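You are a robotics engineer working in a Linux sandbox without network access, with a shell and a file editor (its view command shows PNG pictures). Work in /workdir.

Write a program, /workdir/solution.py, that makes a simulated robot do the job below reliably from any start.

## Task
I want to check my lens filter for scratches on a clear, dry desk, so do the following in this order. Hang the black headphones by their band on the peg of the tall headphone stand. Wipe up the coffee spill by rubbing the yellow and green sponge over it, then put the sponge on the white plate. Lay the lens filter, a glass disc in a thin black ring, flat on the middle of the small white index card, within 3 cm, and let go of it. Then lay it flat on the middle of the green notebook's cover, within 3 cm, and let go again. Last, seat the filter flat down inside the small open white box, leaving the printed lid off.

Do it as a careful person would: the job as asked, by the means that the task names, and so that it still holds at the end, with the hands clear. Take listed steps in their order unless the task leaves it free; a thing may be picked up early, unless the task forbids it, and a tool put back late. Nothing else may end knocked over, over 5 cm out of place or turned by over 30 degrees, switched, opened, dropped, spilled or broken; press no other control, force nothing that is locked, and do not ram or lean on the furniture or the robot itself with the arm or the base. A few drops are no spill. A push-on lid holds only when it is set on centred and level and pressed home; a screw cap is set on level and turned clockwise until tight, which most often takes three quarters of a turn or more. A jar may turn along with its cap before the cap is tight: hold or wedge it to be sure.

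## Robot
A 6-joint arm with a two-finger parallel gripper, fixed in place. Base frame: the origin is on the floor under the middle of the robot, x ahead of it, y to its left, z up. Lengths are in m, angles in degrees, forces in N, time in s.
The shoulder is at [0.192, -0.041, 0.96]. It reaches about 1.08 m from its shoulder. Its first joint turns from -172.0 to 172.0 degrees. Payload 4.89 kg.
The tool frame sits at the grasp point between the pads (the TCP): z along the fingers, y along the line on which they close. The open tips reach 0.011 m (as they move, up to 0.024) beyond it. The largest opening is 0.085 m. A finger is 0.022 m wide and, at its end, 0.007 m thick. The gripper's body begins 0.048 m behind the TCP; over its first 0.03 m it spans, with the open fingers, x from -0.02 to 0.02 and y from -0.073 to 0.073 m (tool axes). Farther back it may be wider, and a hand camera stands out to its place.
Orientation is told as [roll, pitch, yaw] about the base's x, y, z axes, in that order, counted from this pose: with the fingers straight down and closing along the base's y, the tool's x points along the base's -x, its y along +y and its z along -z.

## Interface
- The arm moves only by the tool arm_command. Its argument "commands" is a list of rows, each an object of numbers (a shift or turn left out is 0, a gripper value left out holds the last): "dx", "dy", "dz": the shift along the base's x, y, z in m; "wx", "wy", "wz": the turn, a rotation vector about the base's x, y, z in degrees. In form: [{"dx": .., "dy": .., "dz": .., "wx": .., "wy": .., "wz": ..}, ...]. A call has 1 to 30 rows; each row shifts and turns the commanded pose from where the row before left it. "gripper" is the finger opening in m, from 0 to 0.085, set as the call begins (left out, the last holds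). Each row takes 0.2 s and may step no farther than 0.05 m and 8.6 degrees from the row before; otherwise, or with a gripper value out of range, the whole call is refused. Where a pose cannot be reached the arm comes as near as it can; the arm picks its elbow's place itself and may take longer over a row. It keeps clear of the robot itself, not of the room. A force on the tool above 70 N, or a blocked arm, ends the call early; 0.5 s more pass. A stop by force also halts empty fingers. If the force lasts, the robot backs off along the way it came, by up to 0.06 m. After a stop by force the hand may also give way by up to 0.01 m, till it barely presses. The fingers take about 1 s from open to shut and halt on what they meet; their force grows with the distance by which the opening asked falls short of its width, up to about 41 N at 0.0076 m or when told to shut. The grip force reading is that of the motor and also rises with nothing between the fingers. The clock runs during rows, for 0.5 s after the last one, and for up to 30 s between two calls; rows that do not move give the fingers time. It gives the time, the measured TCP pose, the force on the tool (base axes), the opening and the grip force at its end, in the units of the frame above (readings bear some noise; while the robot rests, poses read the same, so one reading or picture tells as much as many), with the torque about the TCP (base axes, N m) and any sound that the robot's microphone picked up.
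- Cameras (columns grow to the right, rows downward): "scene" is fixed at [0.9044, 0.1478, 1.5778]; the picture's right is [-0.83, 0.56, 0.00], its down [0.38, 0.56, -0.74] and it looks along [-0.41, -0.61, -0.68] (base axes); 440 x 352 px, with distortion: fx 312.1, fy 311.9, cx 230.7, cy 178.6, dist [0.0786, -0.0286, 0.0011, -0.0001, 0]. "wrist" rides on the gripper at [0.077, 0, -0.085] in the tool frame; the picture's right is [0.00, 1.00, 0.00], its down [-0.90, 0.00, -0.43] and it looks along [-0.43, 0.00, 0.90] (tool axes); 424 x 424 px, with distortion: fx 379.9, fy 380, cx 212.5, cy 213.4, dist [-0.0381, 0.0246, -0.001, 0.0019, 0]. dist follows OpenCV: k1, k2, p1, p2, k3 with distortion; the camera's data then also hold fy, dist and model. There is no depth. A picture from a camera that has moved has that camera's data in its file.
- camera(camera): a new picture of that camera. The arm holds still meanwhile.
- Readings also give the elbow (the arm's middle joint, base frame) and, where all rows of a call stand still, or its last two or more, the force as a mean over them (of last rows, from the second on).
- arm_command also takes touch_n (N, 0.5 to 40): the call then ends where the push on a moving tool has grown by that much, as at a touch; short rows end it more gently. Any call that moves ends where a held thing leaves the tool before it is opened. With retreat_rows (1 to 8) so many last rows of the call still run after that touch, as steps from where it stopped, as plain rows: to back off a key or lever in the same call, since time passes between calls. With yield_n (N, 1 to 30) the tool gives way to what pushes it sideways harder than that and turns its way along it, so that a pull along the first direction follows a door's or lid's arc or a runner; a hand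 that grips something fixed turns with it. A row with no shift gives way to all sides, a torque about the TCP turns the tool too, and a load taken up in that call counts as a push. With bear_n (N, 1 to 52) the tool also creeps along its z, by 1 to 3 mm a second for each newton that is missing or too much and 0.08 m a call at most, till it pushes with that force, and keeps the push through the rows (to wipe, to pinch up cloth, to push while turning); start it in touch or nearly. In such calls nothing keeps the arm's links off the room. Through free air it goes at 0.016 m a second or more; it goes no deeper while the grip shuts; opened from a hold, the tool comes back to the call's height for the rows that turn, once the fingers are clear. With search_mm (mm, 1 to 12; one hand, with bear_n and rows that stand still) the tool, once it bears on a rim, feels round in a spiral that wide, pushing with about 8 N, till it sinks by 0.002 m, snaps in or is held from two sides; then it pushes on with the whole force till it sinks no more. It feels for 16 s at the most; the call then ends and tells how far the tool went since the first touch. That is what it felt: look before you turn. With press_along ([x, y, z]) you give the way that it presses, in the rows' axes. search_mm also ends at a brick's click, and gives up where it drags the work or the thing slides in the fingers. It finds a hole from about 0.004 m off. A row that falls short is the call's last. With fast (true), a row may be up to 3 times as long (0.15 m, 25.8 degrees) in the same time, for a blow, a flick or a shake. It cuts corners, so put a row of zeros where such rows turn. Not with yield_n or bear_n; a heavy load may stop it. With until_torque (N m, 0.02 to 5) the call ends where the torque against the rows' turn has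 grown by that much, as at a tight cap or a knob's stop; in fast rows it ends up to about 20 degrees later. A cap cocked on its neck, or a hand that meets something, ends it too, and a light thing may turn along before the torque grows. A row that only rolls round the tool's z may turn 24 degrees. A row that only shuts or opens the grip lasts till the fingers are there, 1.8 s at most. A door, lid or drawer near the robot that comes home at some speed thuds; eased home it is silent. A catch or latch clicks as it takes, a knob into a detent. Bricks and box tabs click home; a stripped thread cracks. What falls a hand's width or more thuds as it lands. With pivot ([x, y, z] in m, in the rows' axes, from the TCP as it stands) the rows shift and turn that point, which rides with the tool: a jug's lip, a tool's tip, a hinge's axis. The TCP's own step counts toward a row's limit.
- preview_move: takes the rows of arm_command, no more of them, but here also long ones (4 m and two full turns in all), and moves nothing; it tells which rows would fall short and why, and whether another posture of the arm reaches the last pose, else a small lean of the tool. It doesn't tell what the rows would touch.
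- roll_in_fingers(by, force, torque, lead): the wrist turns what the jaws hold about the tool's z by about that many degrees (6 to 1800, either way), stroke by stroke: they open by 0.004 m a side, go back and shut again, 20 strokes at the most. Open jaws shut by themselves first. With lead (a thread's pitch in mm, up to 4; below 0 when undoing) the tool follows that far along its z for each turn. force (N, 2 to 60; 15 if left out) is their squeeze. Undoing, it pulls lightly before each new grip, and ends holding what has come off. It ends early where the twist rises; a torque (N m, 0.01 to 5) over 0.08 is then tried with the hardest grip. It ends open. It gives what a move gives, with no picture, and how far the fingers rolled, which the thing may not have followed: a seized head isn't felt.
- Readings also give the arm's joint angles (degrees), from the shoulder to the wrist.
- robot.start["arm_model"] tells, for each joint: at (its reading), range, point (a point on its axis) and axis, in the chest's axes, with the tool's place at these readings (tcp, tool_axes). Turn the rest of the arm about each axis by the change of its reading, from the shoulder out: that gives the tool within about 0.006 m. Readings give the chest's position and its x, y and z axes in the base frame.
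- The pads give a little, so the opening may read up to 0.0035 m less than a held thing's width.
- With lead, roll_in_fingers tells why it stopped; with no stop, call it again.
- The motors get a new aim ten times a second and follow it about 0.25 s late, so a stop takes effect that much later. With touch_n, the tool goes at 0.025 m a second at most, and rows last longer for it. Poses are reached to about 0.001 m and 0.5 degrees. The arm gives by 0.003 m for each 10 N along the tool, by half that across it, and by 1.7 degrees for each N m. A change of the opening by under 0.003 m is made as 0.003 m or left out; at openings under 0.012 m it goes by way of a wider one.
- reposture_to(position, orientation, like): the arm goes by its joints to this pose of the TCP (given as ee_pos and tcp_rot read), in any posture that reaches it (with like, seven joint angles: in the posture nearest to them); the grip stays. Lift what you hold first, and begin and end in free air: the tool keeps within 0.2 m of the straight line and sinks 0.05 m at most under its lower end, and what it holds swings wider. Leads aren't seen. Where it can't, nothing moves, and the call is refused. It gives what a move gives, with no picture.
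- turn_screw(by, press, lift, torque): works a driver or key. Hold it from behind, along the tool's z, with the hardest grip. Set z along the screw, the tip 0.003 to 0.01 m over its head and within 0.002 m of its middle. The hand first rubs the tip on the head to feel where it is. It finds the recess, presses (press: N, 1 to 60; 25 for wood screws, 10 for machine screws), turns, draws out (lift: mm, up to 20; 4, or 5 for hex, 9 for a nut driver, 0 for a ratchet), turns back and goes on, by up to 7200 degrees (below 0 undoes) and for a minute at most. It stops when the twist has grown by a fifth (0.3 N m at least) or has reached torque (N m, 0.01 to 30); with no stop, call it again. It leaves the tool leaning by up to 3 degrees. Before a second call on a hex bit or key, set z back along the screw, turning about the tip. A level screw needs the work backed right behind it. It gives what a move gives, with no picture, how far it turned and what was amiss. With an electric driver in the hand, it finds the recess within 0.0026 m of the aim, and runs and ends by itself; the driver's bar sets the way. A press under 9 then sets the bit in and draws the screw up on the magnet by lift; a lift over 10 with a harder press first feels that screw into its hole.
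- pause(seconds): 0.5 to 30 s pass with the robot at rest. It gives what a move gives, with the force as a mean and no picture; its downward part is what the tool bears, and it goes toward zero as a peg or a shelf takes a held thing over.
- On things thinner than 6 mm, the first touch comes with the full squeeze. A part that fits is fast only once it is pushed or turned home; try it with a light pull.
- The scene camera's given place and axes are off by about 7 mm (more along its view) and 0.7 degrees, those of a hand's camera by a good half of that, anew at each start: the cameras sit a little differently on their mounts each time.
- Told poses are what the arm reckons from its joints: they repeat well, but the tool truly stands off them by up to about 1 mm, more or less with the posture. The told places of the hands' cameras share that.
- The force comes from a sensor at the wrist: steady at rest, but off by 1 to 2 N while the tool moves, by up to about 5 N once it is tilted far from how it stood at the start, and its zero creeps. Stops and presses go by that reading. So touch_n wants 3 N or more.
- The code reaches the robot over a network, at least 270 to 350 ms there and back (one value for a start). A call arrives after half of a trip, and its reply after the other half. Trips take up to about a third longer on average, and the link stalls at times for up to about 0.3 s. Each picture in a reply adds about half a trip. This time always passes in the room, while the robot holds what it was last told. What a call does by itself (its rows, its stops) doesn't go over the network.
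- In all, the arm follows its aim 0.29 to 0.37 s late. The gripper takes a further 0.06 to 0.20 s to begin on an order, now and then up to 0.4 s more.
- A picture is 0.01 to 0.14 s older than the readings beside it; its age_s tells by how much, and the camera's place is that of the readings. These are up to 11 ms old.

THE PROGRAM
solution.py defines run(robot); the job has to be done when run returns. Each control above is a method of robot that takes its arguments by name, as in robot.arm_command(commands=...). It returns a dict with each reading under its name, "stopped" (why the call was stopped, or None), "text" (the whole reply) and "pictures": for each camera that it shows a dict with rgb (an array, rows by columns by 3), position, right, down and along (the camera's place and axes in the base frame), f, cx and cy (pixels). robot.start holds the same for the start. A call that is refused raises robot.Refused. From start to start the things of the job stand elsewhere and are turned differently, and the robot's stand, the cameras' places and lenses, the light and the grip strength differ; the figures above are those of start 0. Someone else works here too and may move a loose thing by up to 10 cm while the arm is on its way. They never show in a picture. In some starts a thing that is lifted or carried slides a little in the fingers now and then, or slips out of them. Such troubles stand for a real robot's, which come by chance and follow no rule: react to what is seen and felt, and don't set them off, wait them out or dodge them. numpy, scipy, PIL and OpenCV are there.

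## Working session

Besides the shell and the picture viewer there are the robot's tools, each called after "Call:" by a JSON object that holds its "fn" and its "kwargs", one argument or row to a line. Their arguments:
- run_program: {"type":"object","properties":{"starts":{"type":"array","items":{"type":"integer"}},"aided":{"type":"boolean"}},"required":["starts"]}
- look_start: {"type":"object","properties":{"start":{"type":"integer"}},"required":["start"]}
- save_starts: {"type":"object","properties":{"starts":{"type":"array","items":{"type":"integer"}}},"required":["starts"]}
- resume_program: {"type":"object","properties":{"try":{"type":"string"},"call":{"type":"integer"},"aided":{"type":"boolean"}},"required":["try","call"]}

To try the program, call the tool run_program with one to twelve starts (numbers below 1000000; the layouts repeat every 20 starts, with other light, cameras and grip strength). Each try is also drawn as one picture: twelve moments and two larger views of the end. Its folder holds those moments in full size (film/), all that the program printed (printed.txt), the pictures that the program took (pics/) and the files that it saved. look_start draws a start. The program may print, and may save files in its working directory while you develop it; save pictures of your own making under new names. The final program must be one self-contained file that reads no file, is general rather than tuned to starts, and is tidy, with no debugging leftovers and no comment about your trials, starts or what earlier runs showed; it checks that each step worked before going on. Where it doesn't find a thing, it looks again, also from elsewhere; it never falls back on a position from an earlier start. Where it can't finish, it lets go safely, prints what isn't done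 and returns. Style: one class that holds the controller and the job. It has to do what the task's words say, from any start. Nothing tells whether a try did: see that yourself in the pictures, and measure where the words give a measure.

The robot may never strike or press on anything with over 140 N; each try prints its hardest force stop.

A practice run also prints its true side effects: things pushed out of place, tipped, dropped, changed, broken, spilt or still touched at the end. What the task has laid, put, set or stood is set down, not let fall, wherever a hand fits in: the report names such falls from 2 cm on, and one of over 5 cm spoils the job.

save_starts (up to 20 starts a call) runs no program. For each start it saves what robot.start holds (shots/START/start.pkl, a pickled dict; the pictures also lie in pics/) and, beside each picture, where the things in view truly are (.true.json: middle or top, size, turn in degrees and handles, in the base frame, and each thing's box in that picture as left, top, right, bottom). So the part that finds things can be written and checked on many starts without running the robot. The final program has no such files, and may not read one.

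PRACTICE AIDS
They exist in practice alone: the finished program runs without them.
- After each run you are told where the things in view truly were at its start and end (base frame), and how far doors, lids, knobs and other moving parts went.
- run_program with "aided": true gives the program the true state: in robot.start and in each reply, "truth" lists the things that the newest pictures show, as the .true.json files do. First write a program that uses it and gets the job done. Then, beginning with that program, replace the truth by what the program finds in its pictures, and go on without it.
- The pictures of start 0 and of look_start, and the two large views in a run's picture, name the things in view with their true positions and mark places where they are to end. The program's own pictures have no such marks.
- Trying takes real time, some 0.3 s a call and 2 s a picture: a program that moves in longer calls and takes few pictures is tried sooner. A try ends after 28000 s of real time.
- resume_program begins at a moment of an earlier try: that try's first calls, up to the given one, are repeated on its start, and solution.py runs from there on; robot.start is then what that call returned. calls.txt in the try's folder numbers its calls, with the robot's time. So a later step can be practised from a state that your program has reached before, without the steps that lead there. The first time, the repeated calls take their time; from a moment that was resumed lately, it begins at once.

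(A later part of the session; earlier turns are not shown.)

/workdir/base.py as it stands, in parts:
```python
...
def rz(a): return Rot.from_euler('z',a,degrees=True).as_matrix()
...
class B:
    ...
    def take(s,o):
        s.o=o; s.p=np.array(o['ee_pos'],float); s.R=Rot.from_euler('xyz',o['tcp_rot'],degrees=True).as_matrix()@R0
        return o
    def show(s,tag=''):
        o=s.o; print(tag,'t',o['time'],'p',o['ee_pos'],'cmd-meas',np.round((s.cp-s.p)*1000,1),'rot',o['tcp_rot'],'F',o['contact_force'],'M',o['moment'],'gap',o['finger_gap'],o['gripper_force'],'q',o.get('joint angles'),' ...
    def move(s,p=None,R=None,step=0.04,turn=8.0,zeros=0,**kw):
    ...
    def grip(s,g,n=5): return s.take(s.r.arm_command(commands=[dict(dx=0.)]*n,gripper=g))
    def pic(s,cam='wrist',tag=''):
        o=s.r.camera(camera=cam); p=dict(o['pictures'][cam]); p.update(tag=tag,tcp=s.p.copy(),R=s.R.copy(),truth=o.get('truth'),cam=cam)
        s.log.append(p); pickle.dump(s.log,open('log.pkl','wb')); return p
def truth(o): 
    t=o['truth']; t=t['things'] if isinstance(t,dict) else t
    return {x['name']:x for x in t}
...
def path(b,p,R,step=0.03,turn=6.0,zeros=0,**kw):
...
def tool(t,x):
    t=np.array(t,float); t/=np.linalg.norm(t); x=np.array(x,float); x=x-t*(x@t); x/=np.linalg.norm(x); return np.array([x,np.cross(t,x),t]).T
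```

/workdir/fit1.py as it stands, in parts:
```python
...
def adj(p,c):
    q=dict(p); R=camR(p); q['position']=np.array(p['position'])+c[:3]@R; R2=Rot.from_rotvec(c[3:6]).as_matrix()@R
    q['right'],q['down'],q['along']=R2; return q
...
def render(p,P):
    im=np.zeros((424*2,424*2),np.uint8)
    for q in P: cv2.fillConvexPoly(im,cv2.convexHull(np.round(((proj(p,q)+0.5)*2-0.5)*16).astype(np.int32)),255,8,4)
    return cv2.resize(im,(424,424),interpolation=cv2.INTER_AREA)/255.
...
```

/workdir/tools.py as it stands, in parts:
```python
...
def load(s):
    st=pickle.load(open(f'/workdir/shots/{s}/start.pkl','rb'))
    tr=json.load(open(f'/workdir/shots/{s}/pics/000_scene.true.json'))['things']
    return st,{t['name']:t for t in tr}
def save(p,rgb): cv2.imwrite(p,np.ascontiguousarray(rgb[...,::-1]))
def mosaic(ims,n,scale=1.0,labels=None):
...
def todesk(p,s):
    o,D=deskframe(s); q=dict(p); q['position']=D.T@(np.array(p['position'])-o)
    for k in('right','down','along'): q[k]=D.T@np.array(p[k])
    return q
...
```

View /workdir/tmp/a.png

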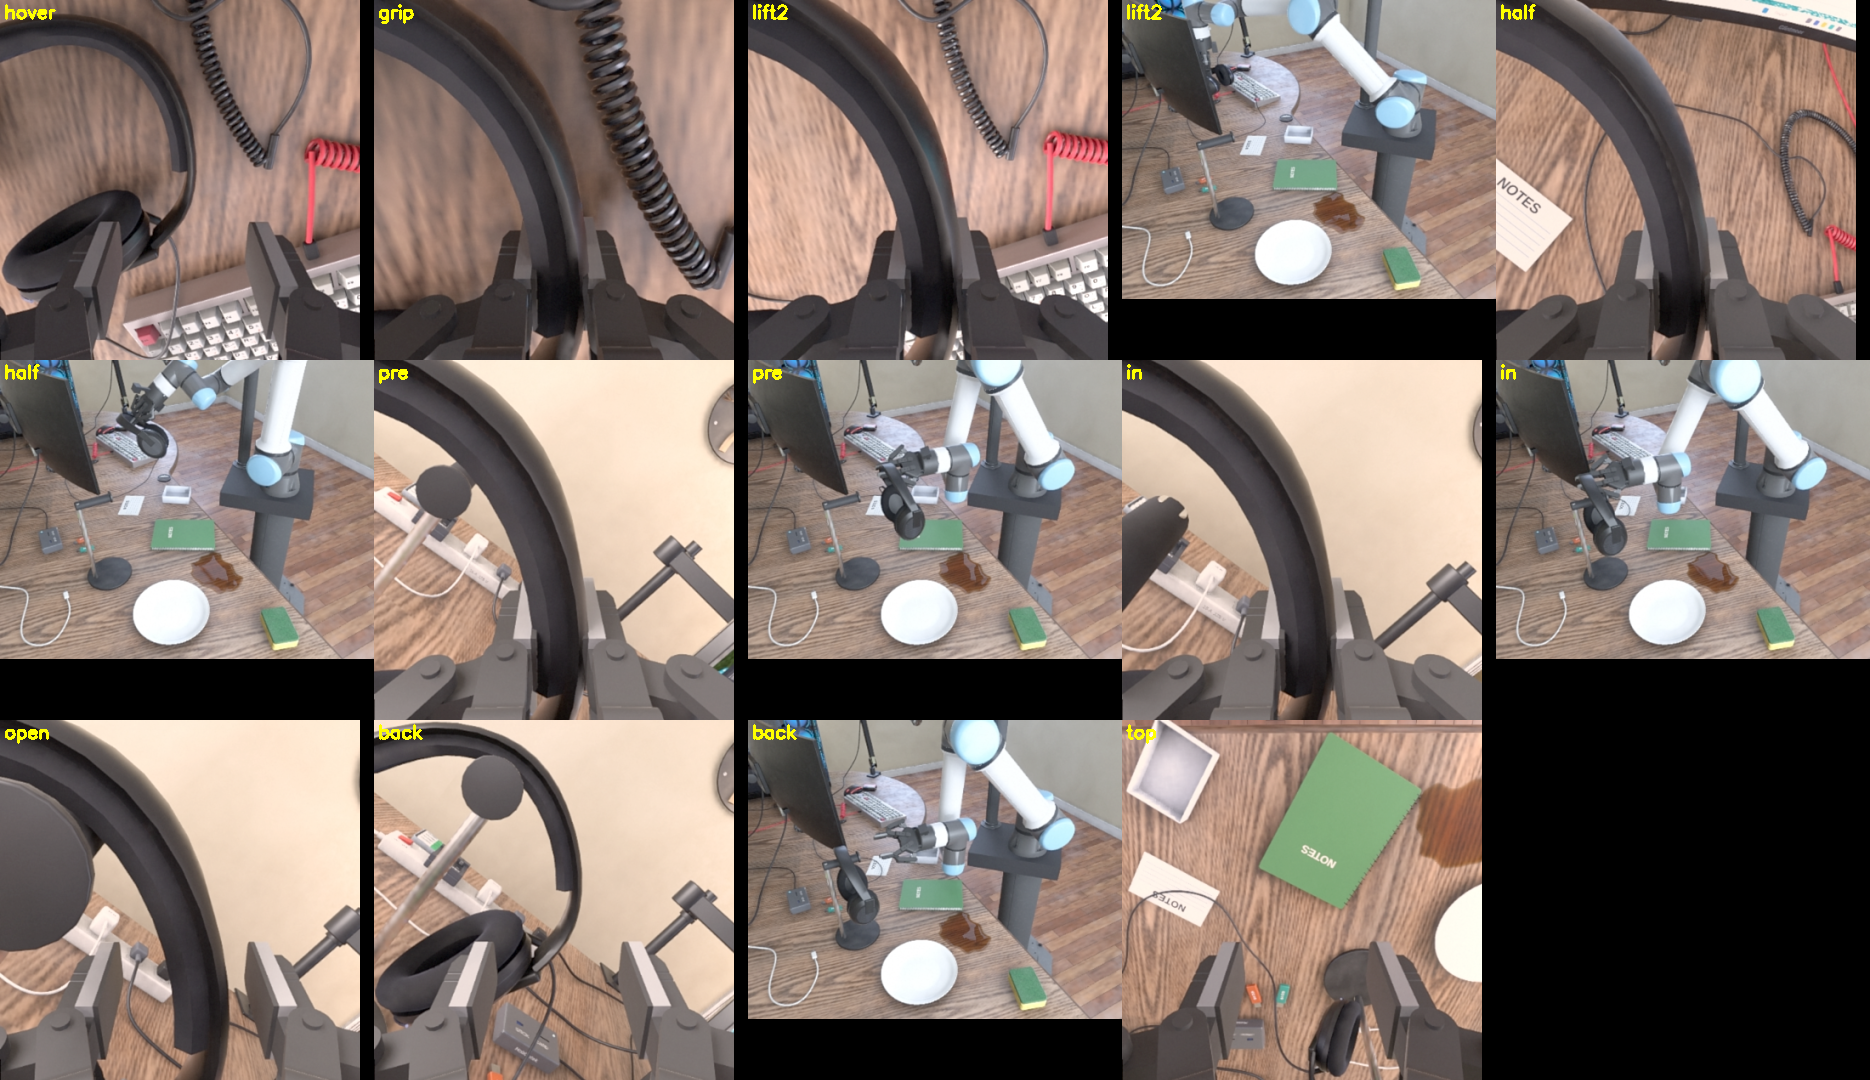

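```bash
cd /workdir
cat > e4.py <<'E'
def run(robot):
    b=B(robot); T=truth(robot.start)
    S=T['headphone stand']; o=np.r_[S.get('top',S.get('centre'))[:2],0]; D=rz(S['yaw'])
    W=lambda x,y,z:o+D@np.array([x,y,z])
    V=lambda a:D@np.array([np.cos(np.radians(a)),np.sin(np.radians(a)),0])
    sp=T['sponge']; c=np.array(sp['corners']); e=[c[1]-c[0],c[2]-c[1]]; e=max(e,key=np.linalg.norm); e[2]=0
    if e@V(-90)<0:e=-e
    R=tool(-Z,e); g=np.r_[sp['centre'][:2],0.76+0.024]
    path(b,g+Z*0.12,R); b.pic('wrist','hover')
    b.move(g,step=0.02,zeros=2); b.show('down')
    for w in(0.058,0.052,0.046,0.04):
        b.grip(w,4); b.show('grip%g'%w)
    b.pic('wrist','grip')
    b.move(g+Z*0.05,step=0.02,zeros=3); b.show('lift'); b.pic('wrist','lift')
    R=tool(-Z,V(-90))
    path(b,W(-0.14,-0.25,1.0),R); b.pic('wrist','over')
    s0=W(-0.19,-0.28,0.80)
    path(b,s0,R,zeros=3); b.show('above')
    b.move(s0-Z*0.025,step=0.005,touch_n=3); b.show('touch')
    for f in(4,8):
        b.take(robot.arm_command(commands=[dict(dx=0.)]*5,bear_n=f)); b.show('bear%g'%f)
    b.pic('wrist','pressed')
    d=V(0)*0.015
    b.take(robot.arm_command(commands=[dict(dx=d[0],dy=d[1])]*5,bear_n=6)); b.show('wipe'); print(b.o['text'])
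    b.cp,b.cR=b.p.copy(),R
    b.move(b.p+Z*0.04); b.move(W(-0.14,-0.25,1.0)); b.pic('wrist','w1'); b.pic('scene','w1')
    b.move(s0,zeros=2); b.move(s0-Z*0.025,step=0.005,touch_n=3); b.show('touch')
    b.take(robot.arm_command(commands=([dict(dx=d[0],dy=d[1])]*5+[dict(dx=-d[0],dy=-d[1])]*5)*2,bear_n=6)); b.show('wipe')
    b.cp,b.cR=b.p.copy(),R
    b.move(b.p+Z*0.04); b.move(W(-0.14,-0.25,1.0)); b.pic('wrist','w2'); b.pic('scene','w2')
    P=np.array(T['side plate']['centre']); path(b,np.r_[P[:2],0.83],R,zeros=2); b.move(b.cp-Z*0.05,step=0.005,touch_n=3); b.show('plate')
    b.grip(0.085); b.move(b.p+Z*0.15); b.pic('wrist','plate')
    F=np.array(T['lens filter']['centre']); bx=T['lens box']; y=rz(bx['yaw'])[:,0]; x=np.cross(y,-Z)
    if x@V(-90)<0:x=-x
    R=tool(-Z,x)
    path(b,W(0,-0.25,1.0),R)
    path(b,np.r_[F[:2],0.87],R,gripper=0.075); b.pic('wrist','fhover')
    b.move(np.r_[F[:2],0.79],zeros=2); b.show('f')
    b.move(np.r_[F[:2],0.765],step=0.004,touch_n=3); b.show('ftouch')
    b.take(robot.pause(seconds=0.5)); b.show('ftouch'); b.cp=b.p.copy()
    b.move(b.p+Z*0.005,zeros=2); b.show('up')
    b.grip(0.055); b.show('fgrip'); b.pic('wrist','fgrip')
    b.move(b.cp+Z*0.08,step=0.02,zeros=2); b.show('flift'); b.pic('wrist','flift')
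    X=np.array(bx['top']); b.move(np.r_[X[:2],0.84],step=0.02,zeros=2); b.pic('wrist','bhover')
    b.move(np.r_[X[:2],0.79],step=0.01,zeros=2); b.show('b');b.move(np.r_[X[:2],0.77],step=0.004,touch_n=3); b.show('btouch'); b.pic('wrist','btouch')
    b.grip(0.067); b.show('bopen'); b.move(b.p+Z*0.1,step=0.01,zeros=1); b.pic('wrist','bend')
E
cat base.py e4.py > solution.py
```

```text
(no output)
```

Call:
{"fn": "run_program", "kwargs": {
  "starts": [10],
  "aided": true
}}

```text
start 10: the program ran to its end; ended at 100 s after 53 calls; force stops 0; side effects: none; picture: runs/005_start10/film.png
truly, at the start (base frame, m): headphones middle [0.149, -0.753, 0.802], turned -135.0 degrees; headphone stand top [0.634, -0.435, 1.036], turned -135.0 degrees; sponge middle [0.688, 0.062, 0.776]; side plate middle [0.717, -0.212, 0.77], turned 142.0 degrees; lens filter middle [0.069, -0.486, 0.763], turned -66.0 degrees; index card middle [0.292, -0.534, 0.761], turned -167.0 degrees; notebook middle [0.408, -0.282, 0.766], turned -164.0 degrees; lens box top [0.192, -0.383, 0.764], turned 101.0 degrees
truly, at the end (base frame, m): headphones middle [0.149, -0.753, 0.802], turned -135.0 degrees; headphone stand top [0.634, -0.435, 1.036], turned -135.0 degrees; sponge middle [0.718, -0.209, 0.782]; side plate middle [0.717, -0.212, 0.77], turned 142.0 degrees; lens filter middle [0.193, -0.383, 0.767], turned -66.0 degrees; index card middle [0.292, -0.534, 0.761], turned -167.0 degrees; notebook middle [0.408, -0.282, 0.766], turned -164.0 degrees; lens box top [0.192, -0.383, 0.764], turned 101.0 degrees; filter box middle [0.192, -0.383, 0.775], turned 101.0 degrees; caps lock key middle [-0.057, -0.63, 0.788], slid to -0.0 (shut 0.0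, open 0.004); headphone lead middle [0.144, -0.733, 0.77]; shift key middle [-0.076, -0.623, 0.787], slid to -0.0 (shut 0.0, open 0.004); memory stick middle [0.528, -0.603, 0.764], turned -123.0 degrees; memory stick middle [0.565, -0.567, 0.764], turned -148.0 degrees
truly, parts that move: caps lock key slides from 0 (shut) to 4 (open) mm: -0 at the start, -0 to -0 on the way, -0 at the end; shift key slides from 0 (shut) to 4 (open) mm: -0 at the start, -0 to -0 on the way, -0 at the end; space key slides from 0 (shut) to 4 (open) mm: -0 at the start, -0 to -0 on the way, -0 at the end
 120.3, 144.6, 90.4, 18.3] stop None []
plate t 58.4 p [0.7184, -0.2096, 0.7966] cmd-meas [0. 0. 0.] rot [0.0, 0.1, -44.8] F [0.5, 0.4, 1.1] M [-0.08, 0.07, 0.01] gap 0.0411 8.0 q [-28.8, 40.0, 0.0, 89.0, 128.9, 90.0, 16.0] stop stopped in row 10: the force on the tool changed by as much as was asked; the commanded pose now lies on the row's line, as far along as the tool got []
f t 74.8 p [0.0688, -0.4873, 0.7899] cmd-meas [0.2 1.3 0.1] rot [0.0, -0.1, 10.7] F [0.5, 0.3, 0.6] M [-0.04, 0.06, 0.03] gap 0.0753 0.1 q [-105.0, 20.7, 0.0, 125.4, 146.0, 89.9, -115.7] stop None []
ftouch t 77.0 p [0.0685, -0.4877, 0.7746] cmd-meas [0. 0. 0.] rot [0.0, -0.1, 10.8] F [0.8, 0.5, 2.9] M [-0.04, 0.06, 0.06] gap 0.0753 0.5 q [-105.0, 22.9, 0.0, 125.8, 148.6, 89.9, -115.7] stop stopped in row 7: the force on the tool changed by as much as was asked; the commanded pose now lies on the row's line, as far along as the tool got []
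ftouch t 78.3 p [0.0685, -0.4877, 0.7746] cmd-meas [0. 0. 0.] rot [0.0, -0.1, 10.8] F [0.4, 0.1, 1.7] M [-0.04, 0.04, 0.04] gap 0.0756 0.1 q [-105.0, 22.9, 0.0, 125.8, 148.6, 89.9, -115.8] stop None []
up t 79.9 p [0.0685, -0.4872, 0.7796] cmd-meas [ 0.  -0.5  0. ] rot [0.0, -0.1, 10.7] F [0.9, 0.1, 0.2] M [-0.02, 0.12, 0.0] gap 0.0753 0.0 q [-105.0, 22.1, 0.0, 125.7, 147.8, 89.9, -115.8] stop None []
fgrip t 82.3 p [0.0685, -0.4872, 0.7798] cmd-meas [ 0.  -0.5 -0.2] rot [0.0, -0.1, 10.7] F [1.0, 0.1, 0.3] M [-0.01, 0.14, 0.0] gap 0.0585 20.6 q [-105.0, 22.1, 0.0, 125.7, 147.7, 89.9, -115.8] stop None []
flift t 85.0 p [0.0684, -0.4868, 0.859] cmd-meas [ 0.1 -0.9  0.6] rot [0.0, -0.1, 10.7] F [0.8, 0.3, -0.4] M [-0.04, 0.1, 0.01] gap 0.0585 20.5 q [-105.0, 12.0, 0.0, 122.4, 134.3, 89.9, -115.8] stop None []
b t 91.6 p [0.1922, -0.3826, 0.7896] cmd-meas [-0.2 -0.4  0.4] rot [0.0, -0.2, 10.7] F [0.6, 0.3, 0.2] M [-0.03, 0.07, 0.04] gap 0.0585 20.4 q [-90.4, 12.5, 0.0, 138.5, 151.0, 89.9, -101.1] stop None []
btouch t 93.3 p [0.1921, -0.3831, 0.7833] cmd-meas [0. 0. 0.] rot [0.0, -0.1, 10.7] F [0.6, 0.1, 2.8] M [0.02, 0.09, 0.04] gap 0.0585 20.3 q [-90.4, 13.7, 0.0, 138.7, 152.3, 89.9, -101.1] stop stopped in row 4: the force on the tool changed by as much as was asked; the commanded pose now lies on the row's line, as far along as the tool got []
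bopen t 96.1 p [0.1921, -0.383, 0.7833] cmd-meas [ 0.  -0.1  0. ] rot [0.0, -0.1, 10.7] F [0.4, -0.3, 1.7] M [0.04, 0.05, 0.04] gap 0.0675 0.0 q [-90.4, 13.7, 0.0, 138.7, 152.3, 89.9, -101.1] stop None []
```

```bash
cd /workdir; head -34 runs/005_start10/printed.txt | sed 's/ q \[.*\] stop/ stop/' | cut -c1-200 | grep -v -e chest -e elbow -e joint; python3 -c "
from tools import *
L=pickle.load(open('runs/005_start10/log.pkl','rb'))
L=[p for i,p in enumerate(L) if p['cam']=='wrist' and p['tag'] not in('lift','pressed','flift')]
save('tmp/a.png',mosaic([p['rgb'] for p in L],4,0.85,[p['tag'] for p in L]))
"
```

```text
down t 6.6 p [0.6884, 0.0618, 0.7842] cmd-meas [-0.4  0.2 -0.2] rot [0.1, -0.1, 27.3] F [0.4, 1.0, 0.5] M [-0.13, 0.07, 0.03] gap 0.0852 0.1 stop None []
grip0.058 t 9.0 p [0.6885, 0.062, 0.7847] cmd-meas [-0.5  0.  -0.7] rot [0.1, -0.2, 27.3] F [0.3, -0.2, 2.2] M [0.02, 0.02, 0.02] gap 0.0591 3.5 stop None []
grip0.052 t 11.2 p [0.6883, 0.0618, 0.7857] cmd-meas [-0.3  0.2 -1.7] rot [0.1, -0.2, 27.3] F [0.2, -0.4, 2.8] M [0.04, 0.02, 0.03] gap 0.0525 5.3 stop None []
grip0.046 t 13.2 p [0.6886, 0.0618, 0.7862] cmd-meas [-0.6  0.2 -2.2] rot [0.0, -0.2, 27.3] F [0.2, 0.0, 4.0] M [-0.02, 0.04, 0.02] gap 0.0471 7.5 stop None []
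grip0.04 t 15.4 p [0.6885, 0.0616, 0.7866] cmd-meas [-0.5  0.4 -2.6] rot [0.0, -0.3, 27.3] F [-0.2, 0.0, 6.7] M [0.0, 0.02, 0.02] gap 0.0417 10.6 stop None []
lift t 18.1 p [0.6878, 0.0618, 0.8346] cmd-meas [ 0.2  0.2 -0.6] rot [0.0, -0.2, 27.3] F [0.4, 0.5, -0.4] M [-0.08, 0.05, 0.01] gap 0.0411 7.8 stop None []
above t 25.9 p [0.5704, -0.1022, 0.8006] cmd-meas [-0.  -0.5 -0.6] rot [-0.2, -0.1, -44.8] F [0.5, 0.2, 0.4] M [-0.03, 0.06, 0.03] gap 0.0411 8.2 stop None []
touch t 27.8 p [0.5707, -0.1022, 0.7896] cmd-meas [0. 0. 0.] rot [-0.2, -0.1, -44.8] F [0.7, 1.0, 0.8] M [-0.12, 0.1, 0.02] gap 0.0411 8.3 stop stopped in row 5: the force on the tool changed by as mu
bear4 t 29.8 p [0.571, -0.1024, 0.7881] cmd-meas [-0.3  0.2  1.5] rot [-0.2, -0.2, -44.8] F [0.6, 1.0, 3.2] M [-0.11, 0.11, 0.03] gap 0.0411 8.6 stop None []
bear8 t 31.8 p [0.5712, -0.1027, 0.7862] cmd-meas [-0.5  0.5  3.4] rot [-0.2, -0.2, -44.8] F [0.0, 1.4, 6.1] M [-0.12, 0.13, 0.01] gap 0.0417 9.4 stop None []
wipe t 34.3 p [0.5191, -0.1547, 0.7863] cmd-meas [51.6 52.5  3.3] rot [0.1, -0.3, -44.8] F [3.5, 2.6, 5.4] M [0.06, 0.09, 0.02] gap 0.0417 8.7 stop None []
time: 34.3
ee_pos: [0.5191, -0.1547, 0.7863]
tcp_rot: [0.1, -0.3, -44.8]
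contact_force: [3.5, 2.6, 5.4]
moment: [0.06, 0.09, 0.02]
finger_gap: 0.0417
gripper_force: 8.7
touch t 43.1 p [0.5694, -0.1037, 0.7895] cmd-meas [0. 0. 0.] rot [0.0, 0.0, -44.8] F [0.0, 1.1, 1.8] M [-0.13, 0.0, 0.02] gap 0.0411 7.8 stop stopped in row 5: the force on the tool changed by as much
wipe t 48.1 p [0.5683, -0.1058, 0.7856] cmd-meas [1.1 2.1 3.9] rot [-0.3, -0.2, -44.8] F [-2.2, -2.2, 5.3] M [-0.12, 0.1, 0.01] gap 0.0417 9.4 stop None []
plate t 58.4 p [0.7184, -0.2096, 0.7966] cmd-meas [0. 0. 0.] rot [0.0, 0.1, -44.8] F [0.5, 0.4, 1.1] M [-0.08, 0.07, 0.01] gap 0.0411 8.0 stop stopped in row 10: the force on the tool changed by as mu
f t 74.8 p [0.0688, -0.4873, 0.7899] cmd-meas [0.2 1.3 0.1] rot [0.0, -0.1, 10.7] F [0.5, 0.3, 0.6] M [-0.04, 0.06, 0.03] gap 0.0753 0.1 stop None []
ftouch t 77.0 p [0.0685, -0.4877, 0.7746] cmd-meas [0. 0. 0.] rot [0.0, -0.1, 10.8] F [0.8, 0.5, 2.9] M [-0.04, 0.06, 0.06] gap 0.0753 0.5 stop stopped in row 7: the force on the tool changed by as mu
ftouch t 78.3 p [0.0685, -0.4877, 0.7746] cmd-meas [0. 0. 0.] rot [0.0, -0.1, 10.8] F [0.4, 0.1, 1.7] M [-0.04, 0.04, 0.04] gap 0.0756 0.1 stop None []
up t 79.9 p [0.0685, -0.4872, 0.7796] cmd-meas [ 0.  -0.5  0. ] rot [0.0, -0.1, 10.7] F [0.9, 0.1, 0.2] M [-0.02, 0.12, 0.0] gap 0.0753 0.0 stop None []
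fgrip t 82.3 p [0.0685, -0.4872, 0.7798] cmd-meas [ 0.  -0.5 -0.2] rot [0.0, -0.1, 10.7] F [1.0, 0.1, 0.3] M [-0.01, 0.14, 0.0] gap 0.0585 20.6 stop None []
flift t 85.0 p [0.0684, -0.4868, 0.859] cmd-meas [ 0.1 -0.9  0.6] rot [0.0, -0.1, 10.7] F [0.8, 0.3, -0.4] M [-0.04, 0.1, 0.01] gap 0.0585 20.5 stop None []
b t 91.6 p [0.1922, -0.3826, 0.7896] cmd-meas [-0.2 -0.4  0.4] rot [0.0, -0.2, 10.7] F [0.6, 0.3, 0.2] M [-0.03, 0.07, 0.04] gap 0.0585 20.4 stop None []
btouch t 93.3 p [0.1921, -0.3831, 0.7833] cmd-meas [0. 0. 0.] rot [0.0, -0.1, 10.7] F [0.6, 0.1, 2.8] M [0.02, 0.09, 0.04] gap 0.0585 20.3 stop stopped in row 4: the force on the tool changed by as mu
```

View /workdir/tmp/a.png

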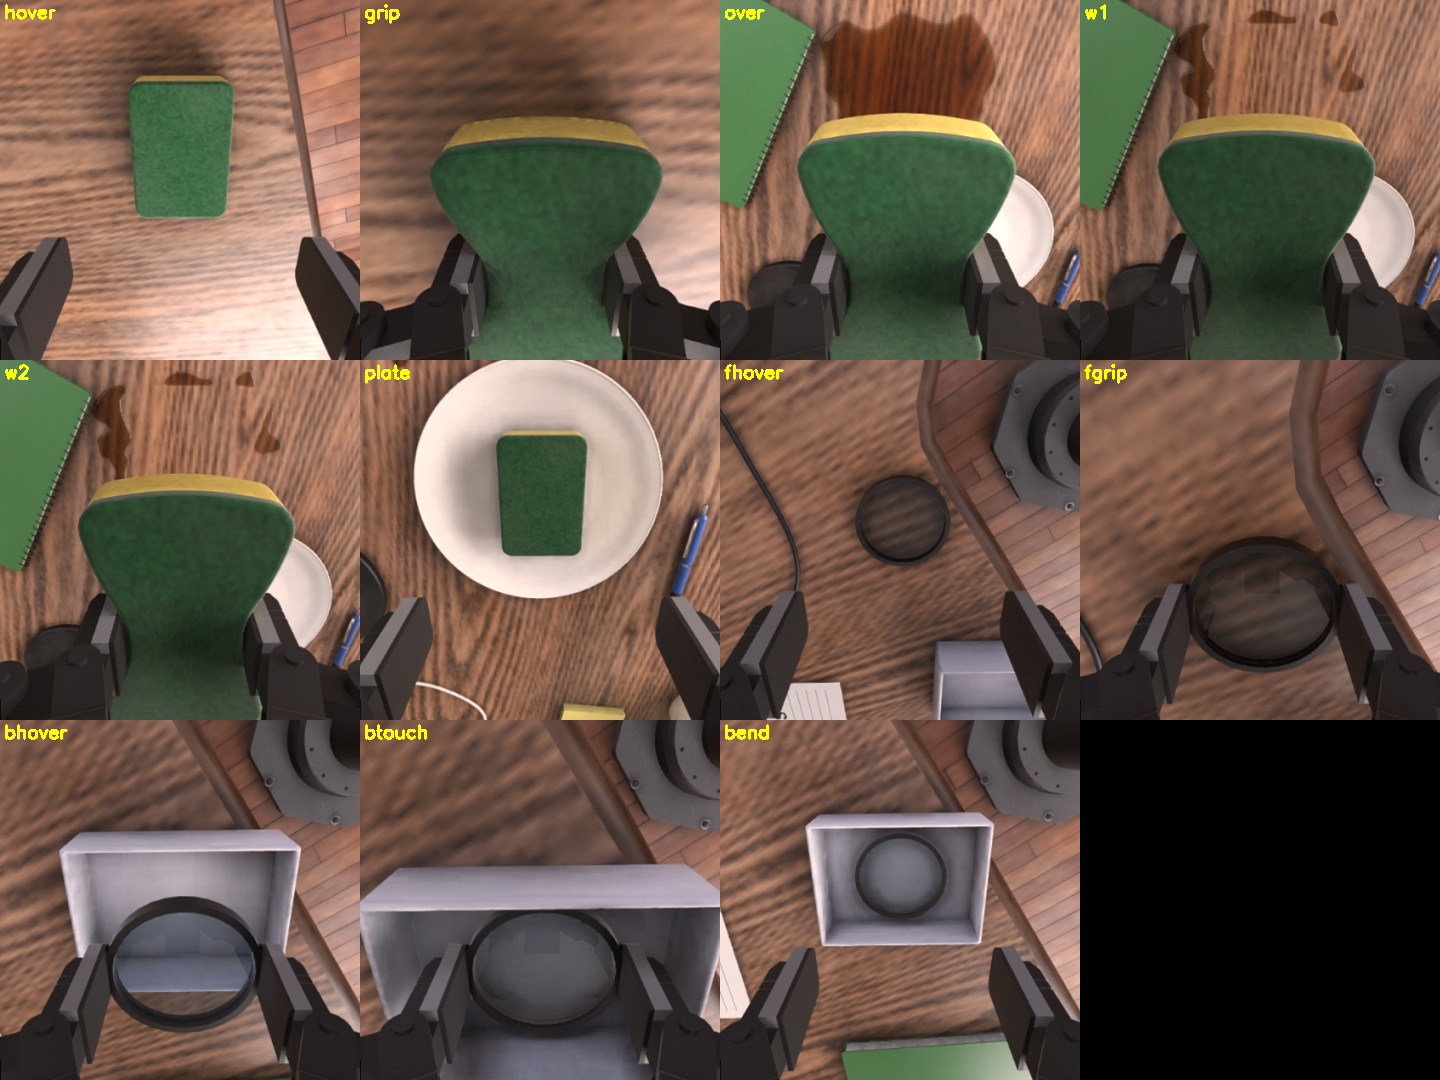

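```bash
cd /workdir
python3 - <<'E'
from tools import *
np.set_printoptions(precision=4,suppress=True,linewidth=200)
for s in range(20):
    p=todesk(load(s)[0]['pictures']['scene'],s); c=p['position']+p['along']*(0.76-p['position'][2])/p['along'][2]; print(c[:2].round(2),end=' ')
print()
from fit1 import L,adj,render,dark
c=np.array([-0.0011,0.0003,0.002,-0.0023,-0.0029,-0.0021])
x0=dict(x=0,y=0.0,br=0.065,bh=0.01,px=0,pz=1.025,pr=0.011,y0=-0.04,y1=0.055,lr=0.018,lt=0.004,yaw=0)
names=list(x0); t=np.linspace(0,2*np.pi,32,endpoint=False); cs,sn=np.cos(t),np.sin(t)
def parts(m):
    base=np.vstack([np.c_[m['x']+m['br']*cs,m['y']+m['br']*sn,0*t+0.76+h] for h in(0,m['bh'])])
    cyl=lambda r,a,b:np.vstack([np.c_[m['px']+r*cs+y*m['yaw'],0*t+y,m['pz']+r*sn] for y in(a,b)])
    return [base,cyl(m['pr'],m['y0'],m['y1']),cyl(m['lr'],m['y0']-m['lt'],m['y0'])]
V=[adj(p,c) for p in L[9:14]]
M=[((cv2.GaussianBlur(p['rgb'].astype(np.float32),(0,0),.6)[...,0]<95)&(p['rgb'][...,0].astype(int)-p['rgb'][...,2]<18)).astype(np.float32) for p in V]
v=np.array([x0[n] for n in names],float); sc=np.array([1e-3]*11+[0.01])
for sig in(3,1.5,1):
    Mb=[cv2.GaussianBlur(m,(0,0),sig) for m in M]
    res=lambda v:np.concatenate([(cv2.GaussianBlur(render(p,parts(dict(zip(names,v)))).astype(np.float32),(0,0),sig)-m)[::2,::2].ravel() for p,m in zip(V,Mb)])
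    for it in range(5):
        r=res(v); J=np.array([(res(v+np.eye(len(v))[i]*sc[i])-res(v-np.eye(len(v))[i]*sc[i]))/2 for i in range(len(v))]).T
        v=v-sc*np.linalg.solve(J.T@J+0.05*np.eye(len(v)),J.T@r)
print({n:round(float(a),4) for n,a in zip(names,v)})
E
```

```text
[ 0.17 -0.25] [ 0.15 -0.4 ] [ 0.2  -0.26] [ 0.05 -0.01] [ 0.07 -0.1 ] [ 0.06 -0.18] [ 0.11 -0.31] [-0.05  0.03] [ 0.1  -0.29] [ 0.14 -0.28] [ 0.17 -0.37] [ 0.14 -0.22] [ 0.04 -0.1 ] [ 0.05 -0.12] [0.05 0.01] [ 0.08 -0.29] [ 0.14 -0.26] [ 0.17 -0.25] [ 0.12 -0.36] [ 0.18 -0.36] 
{'x': 0.0024, 'y': 0.0041, 'br': 0.0629, 'bh': 0.0096, 'px': 0.0013, 'pz': 1.0255, 'pr': 0.0101, 'y0': -0.0351, 'y1': 0.0473, 'lr': 0.0154, 'lt': 0.0026, 'yaw': 0.0033}
```

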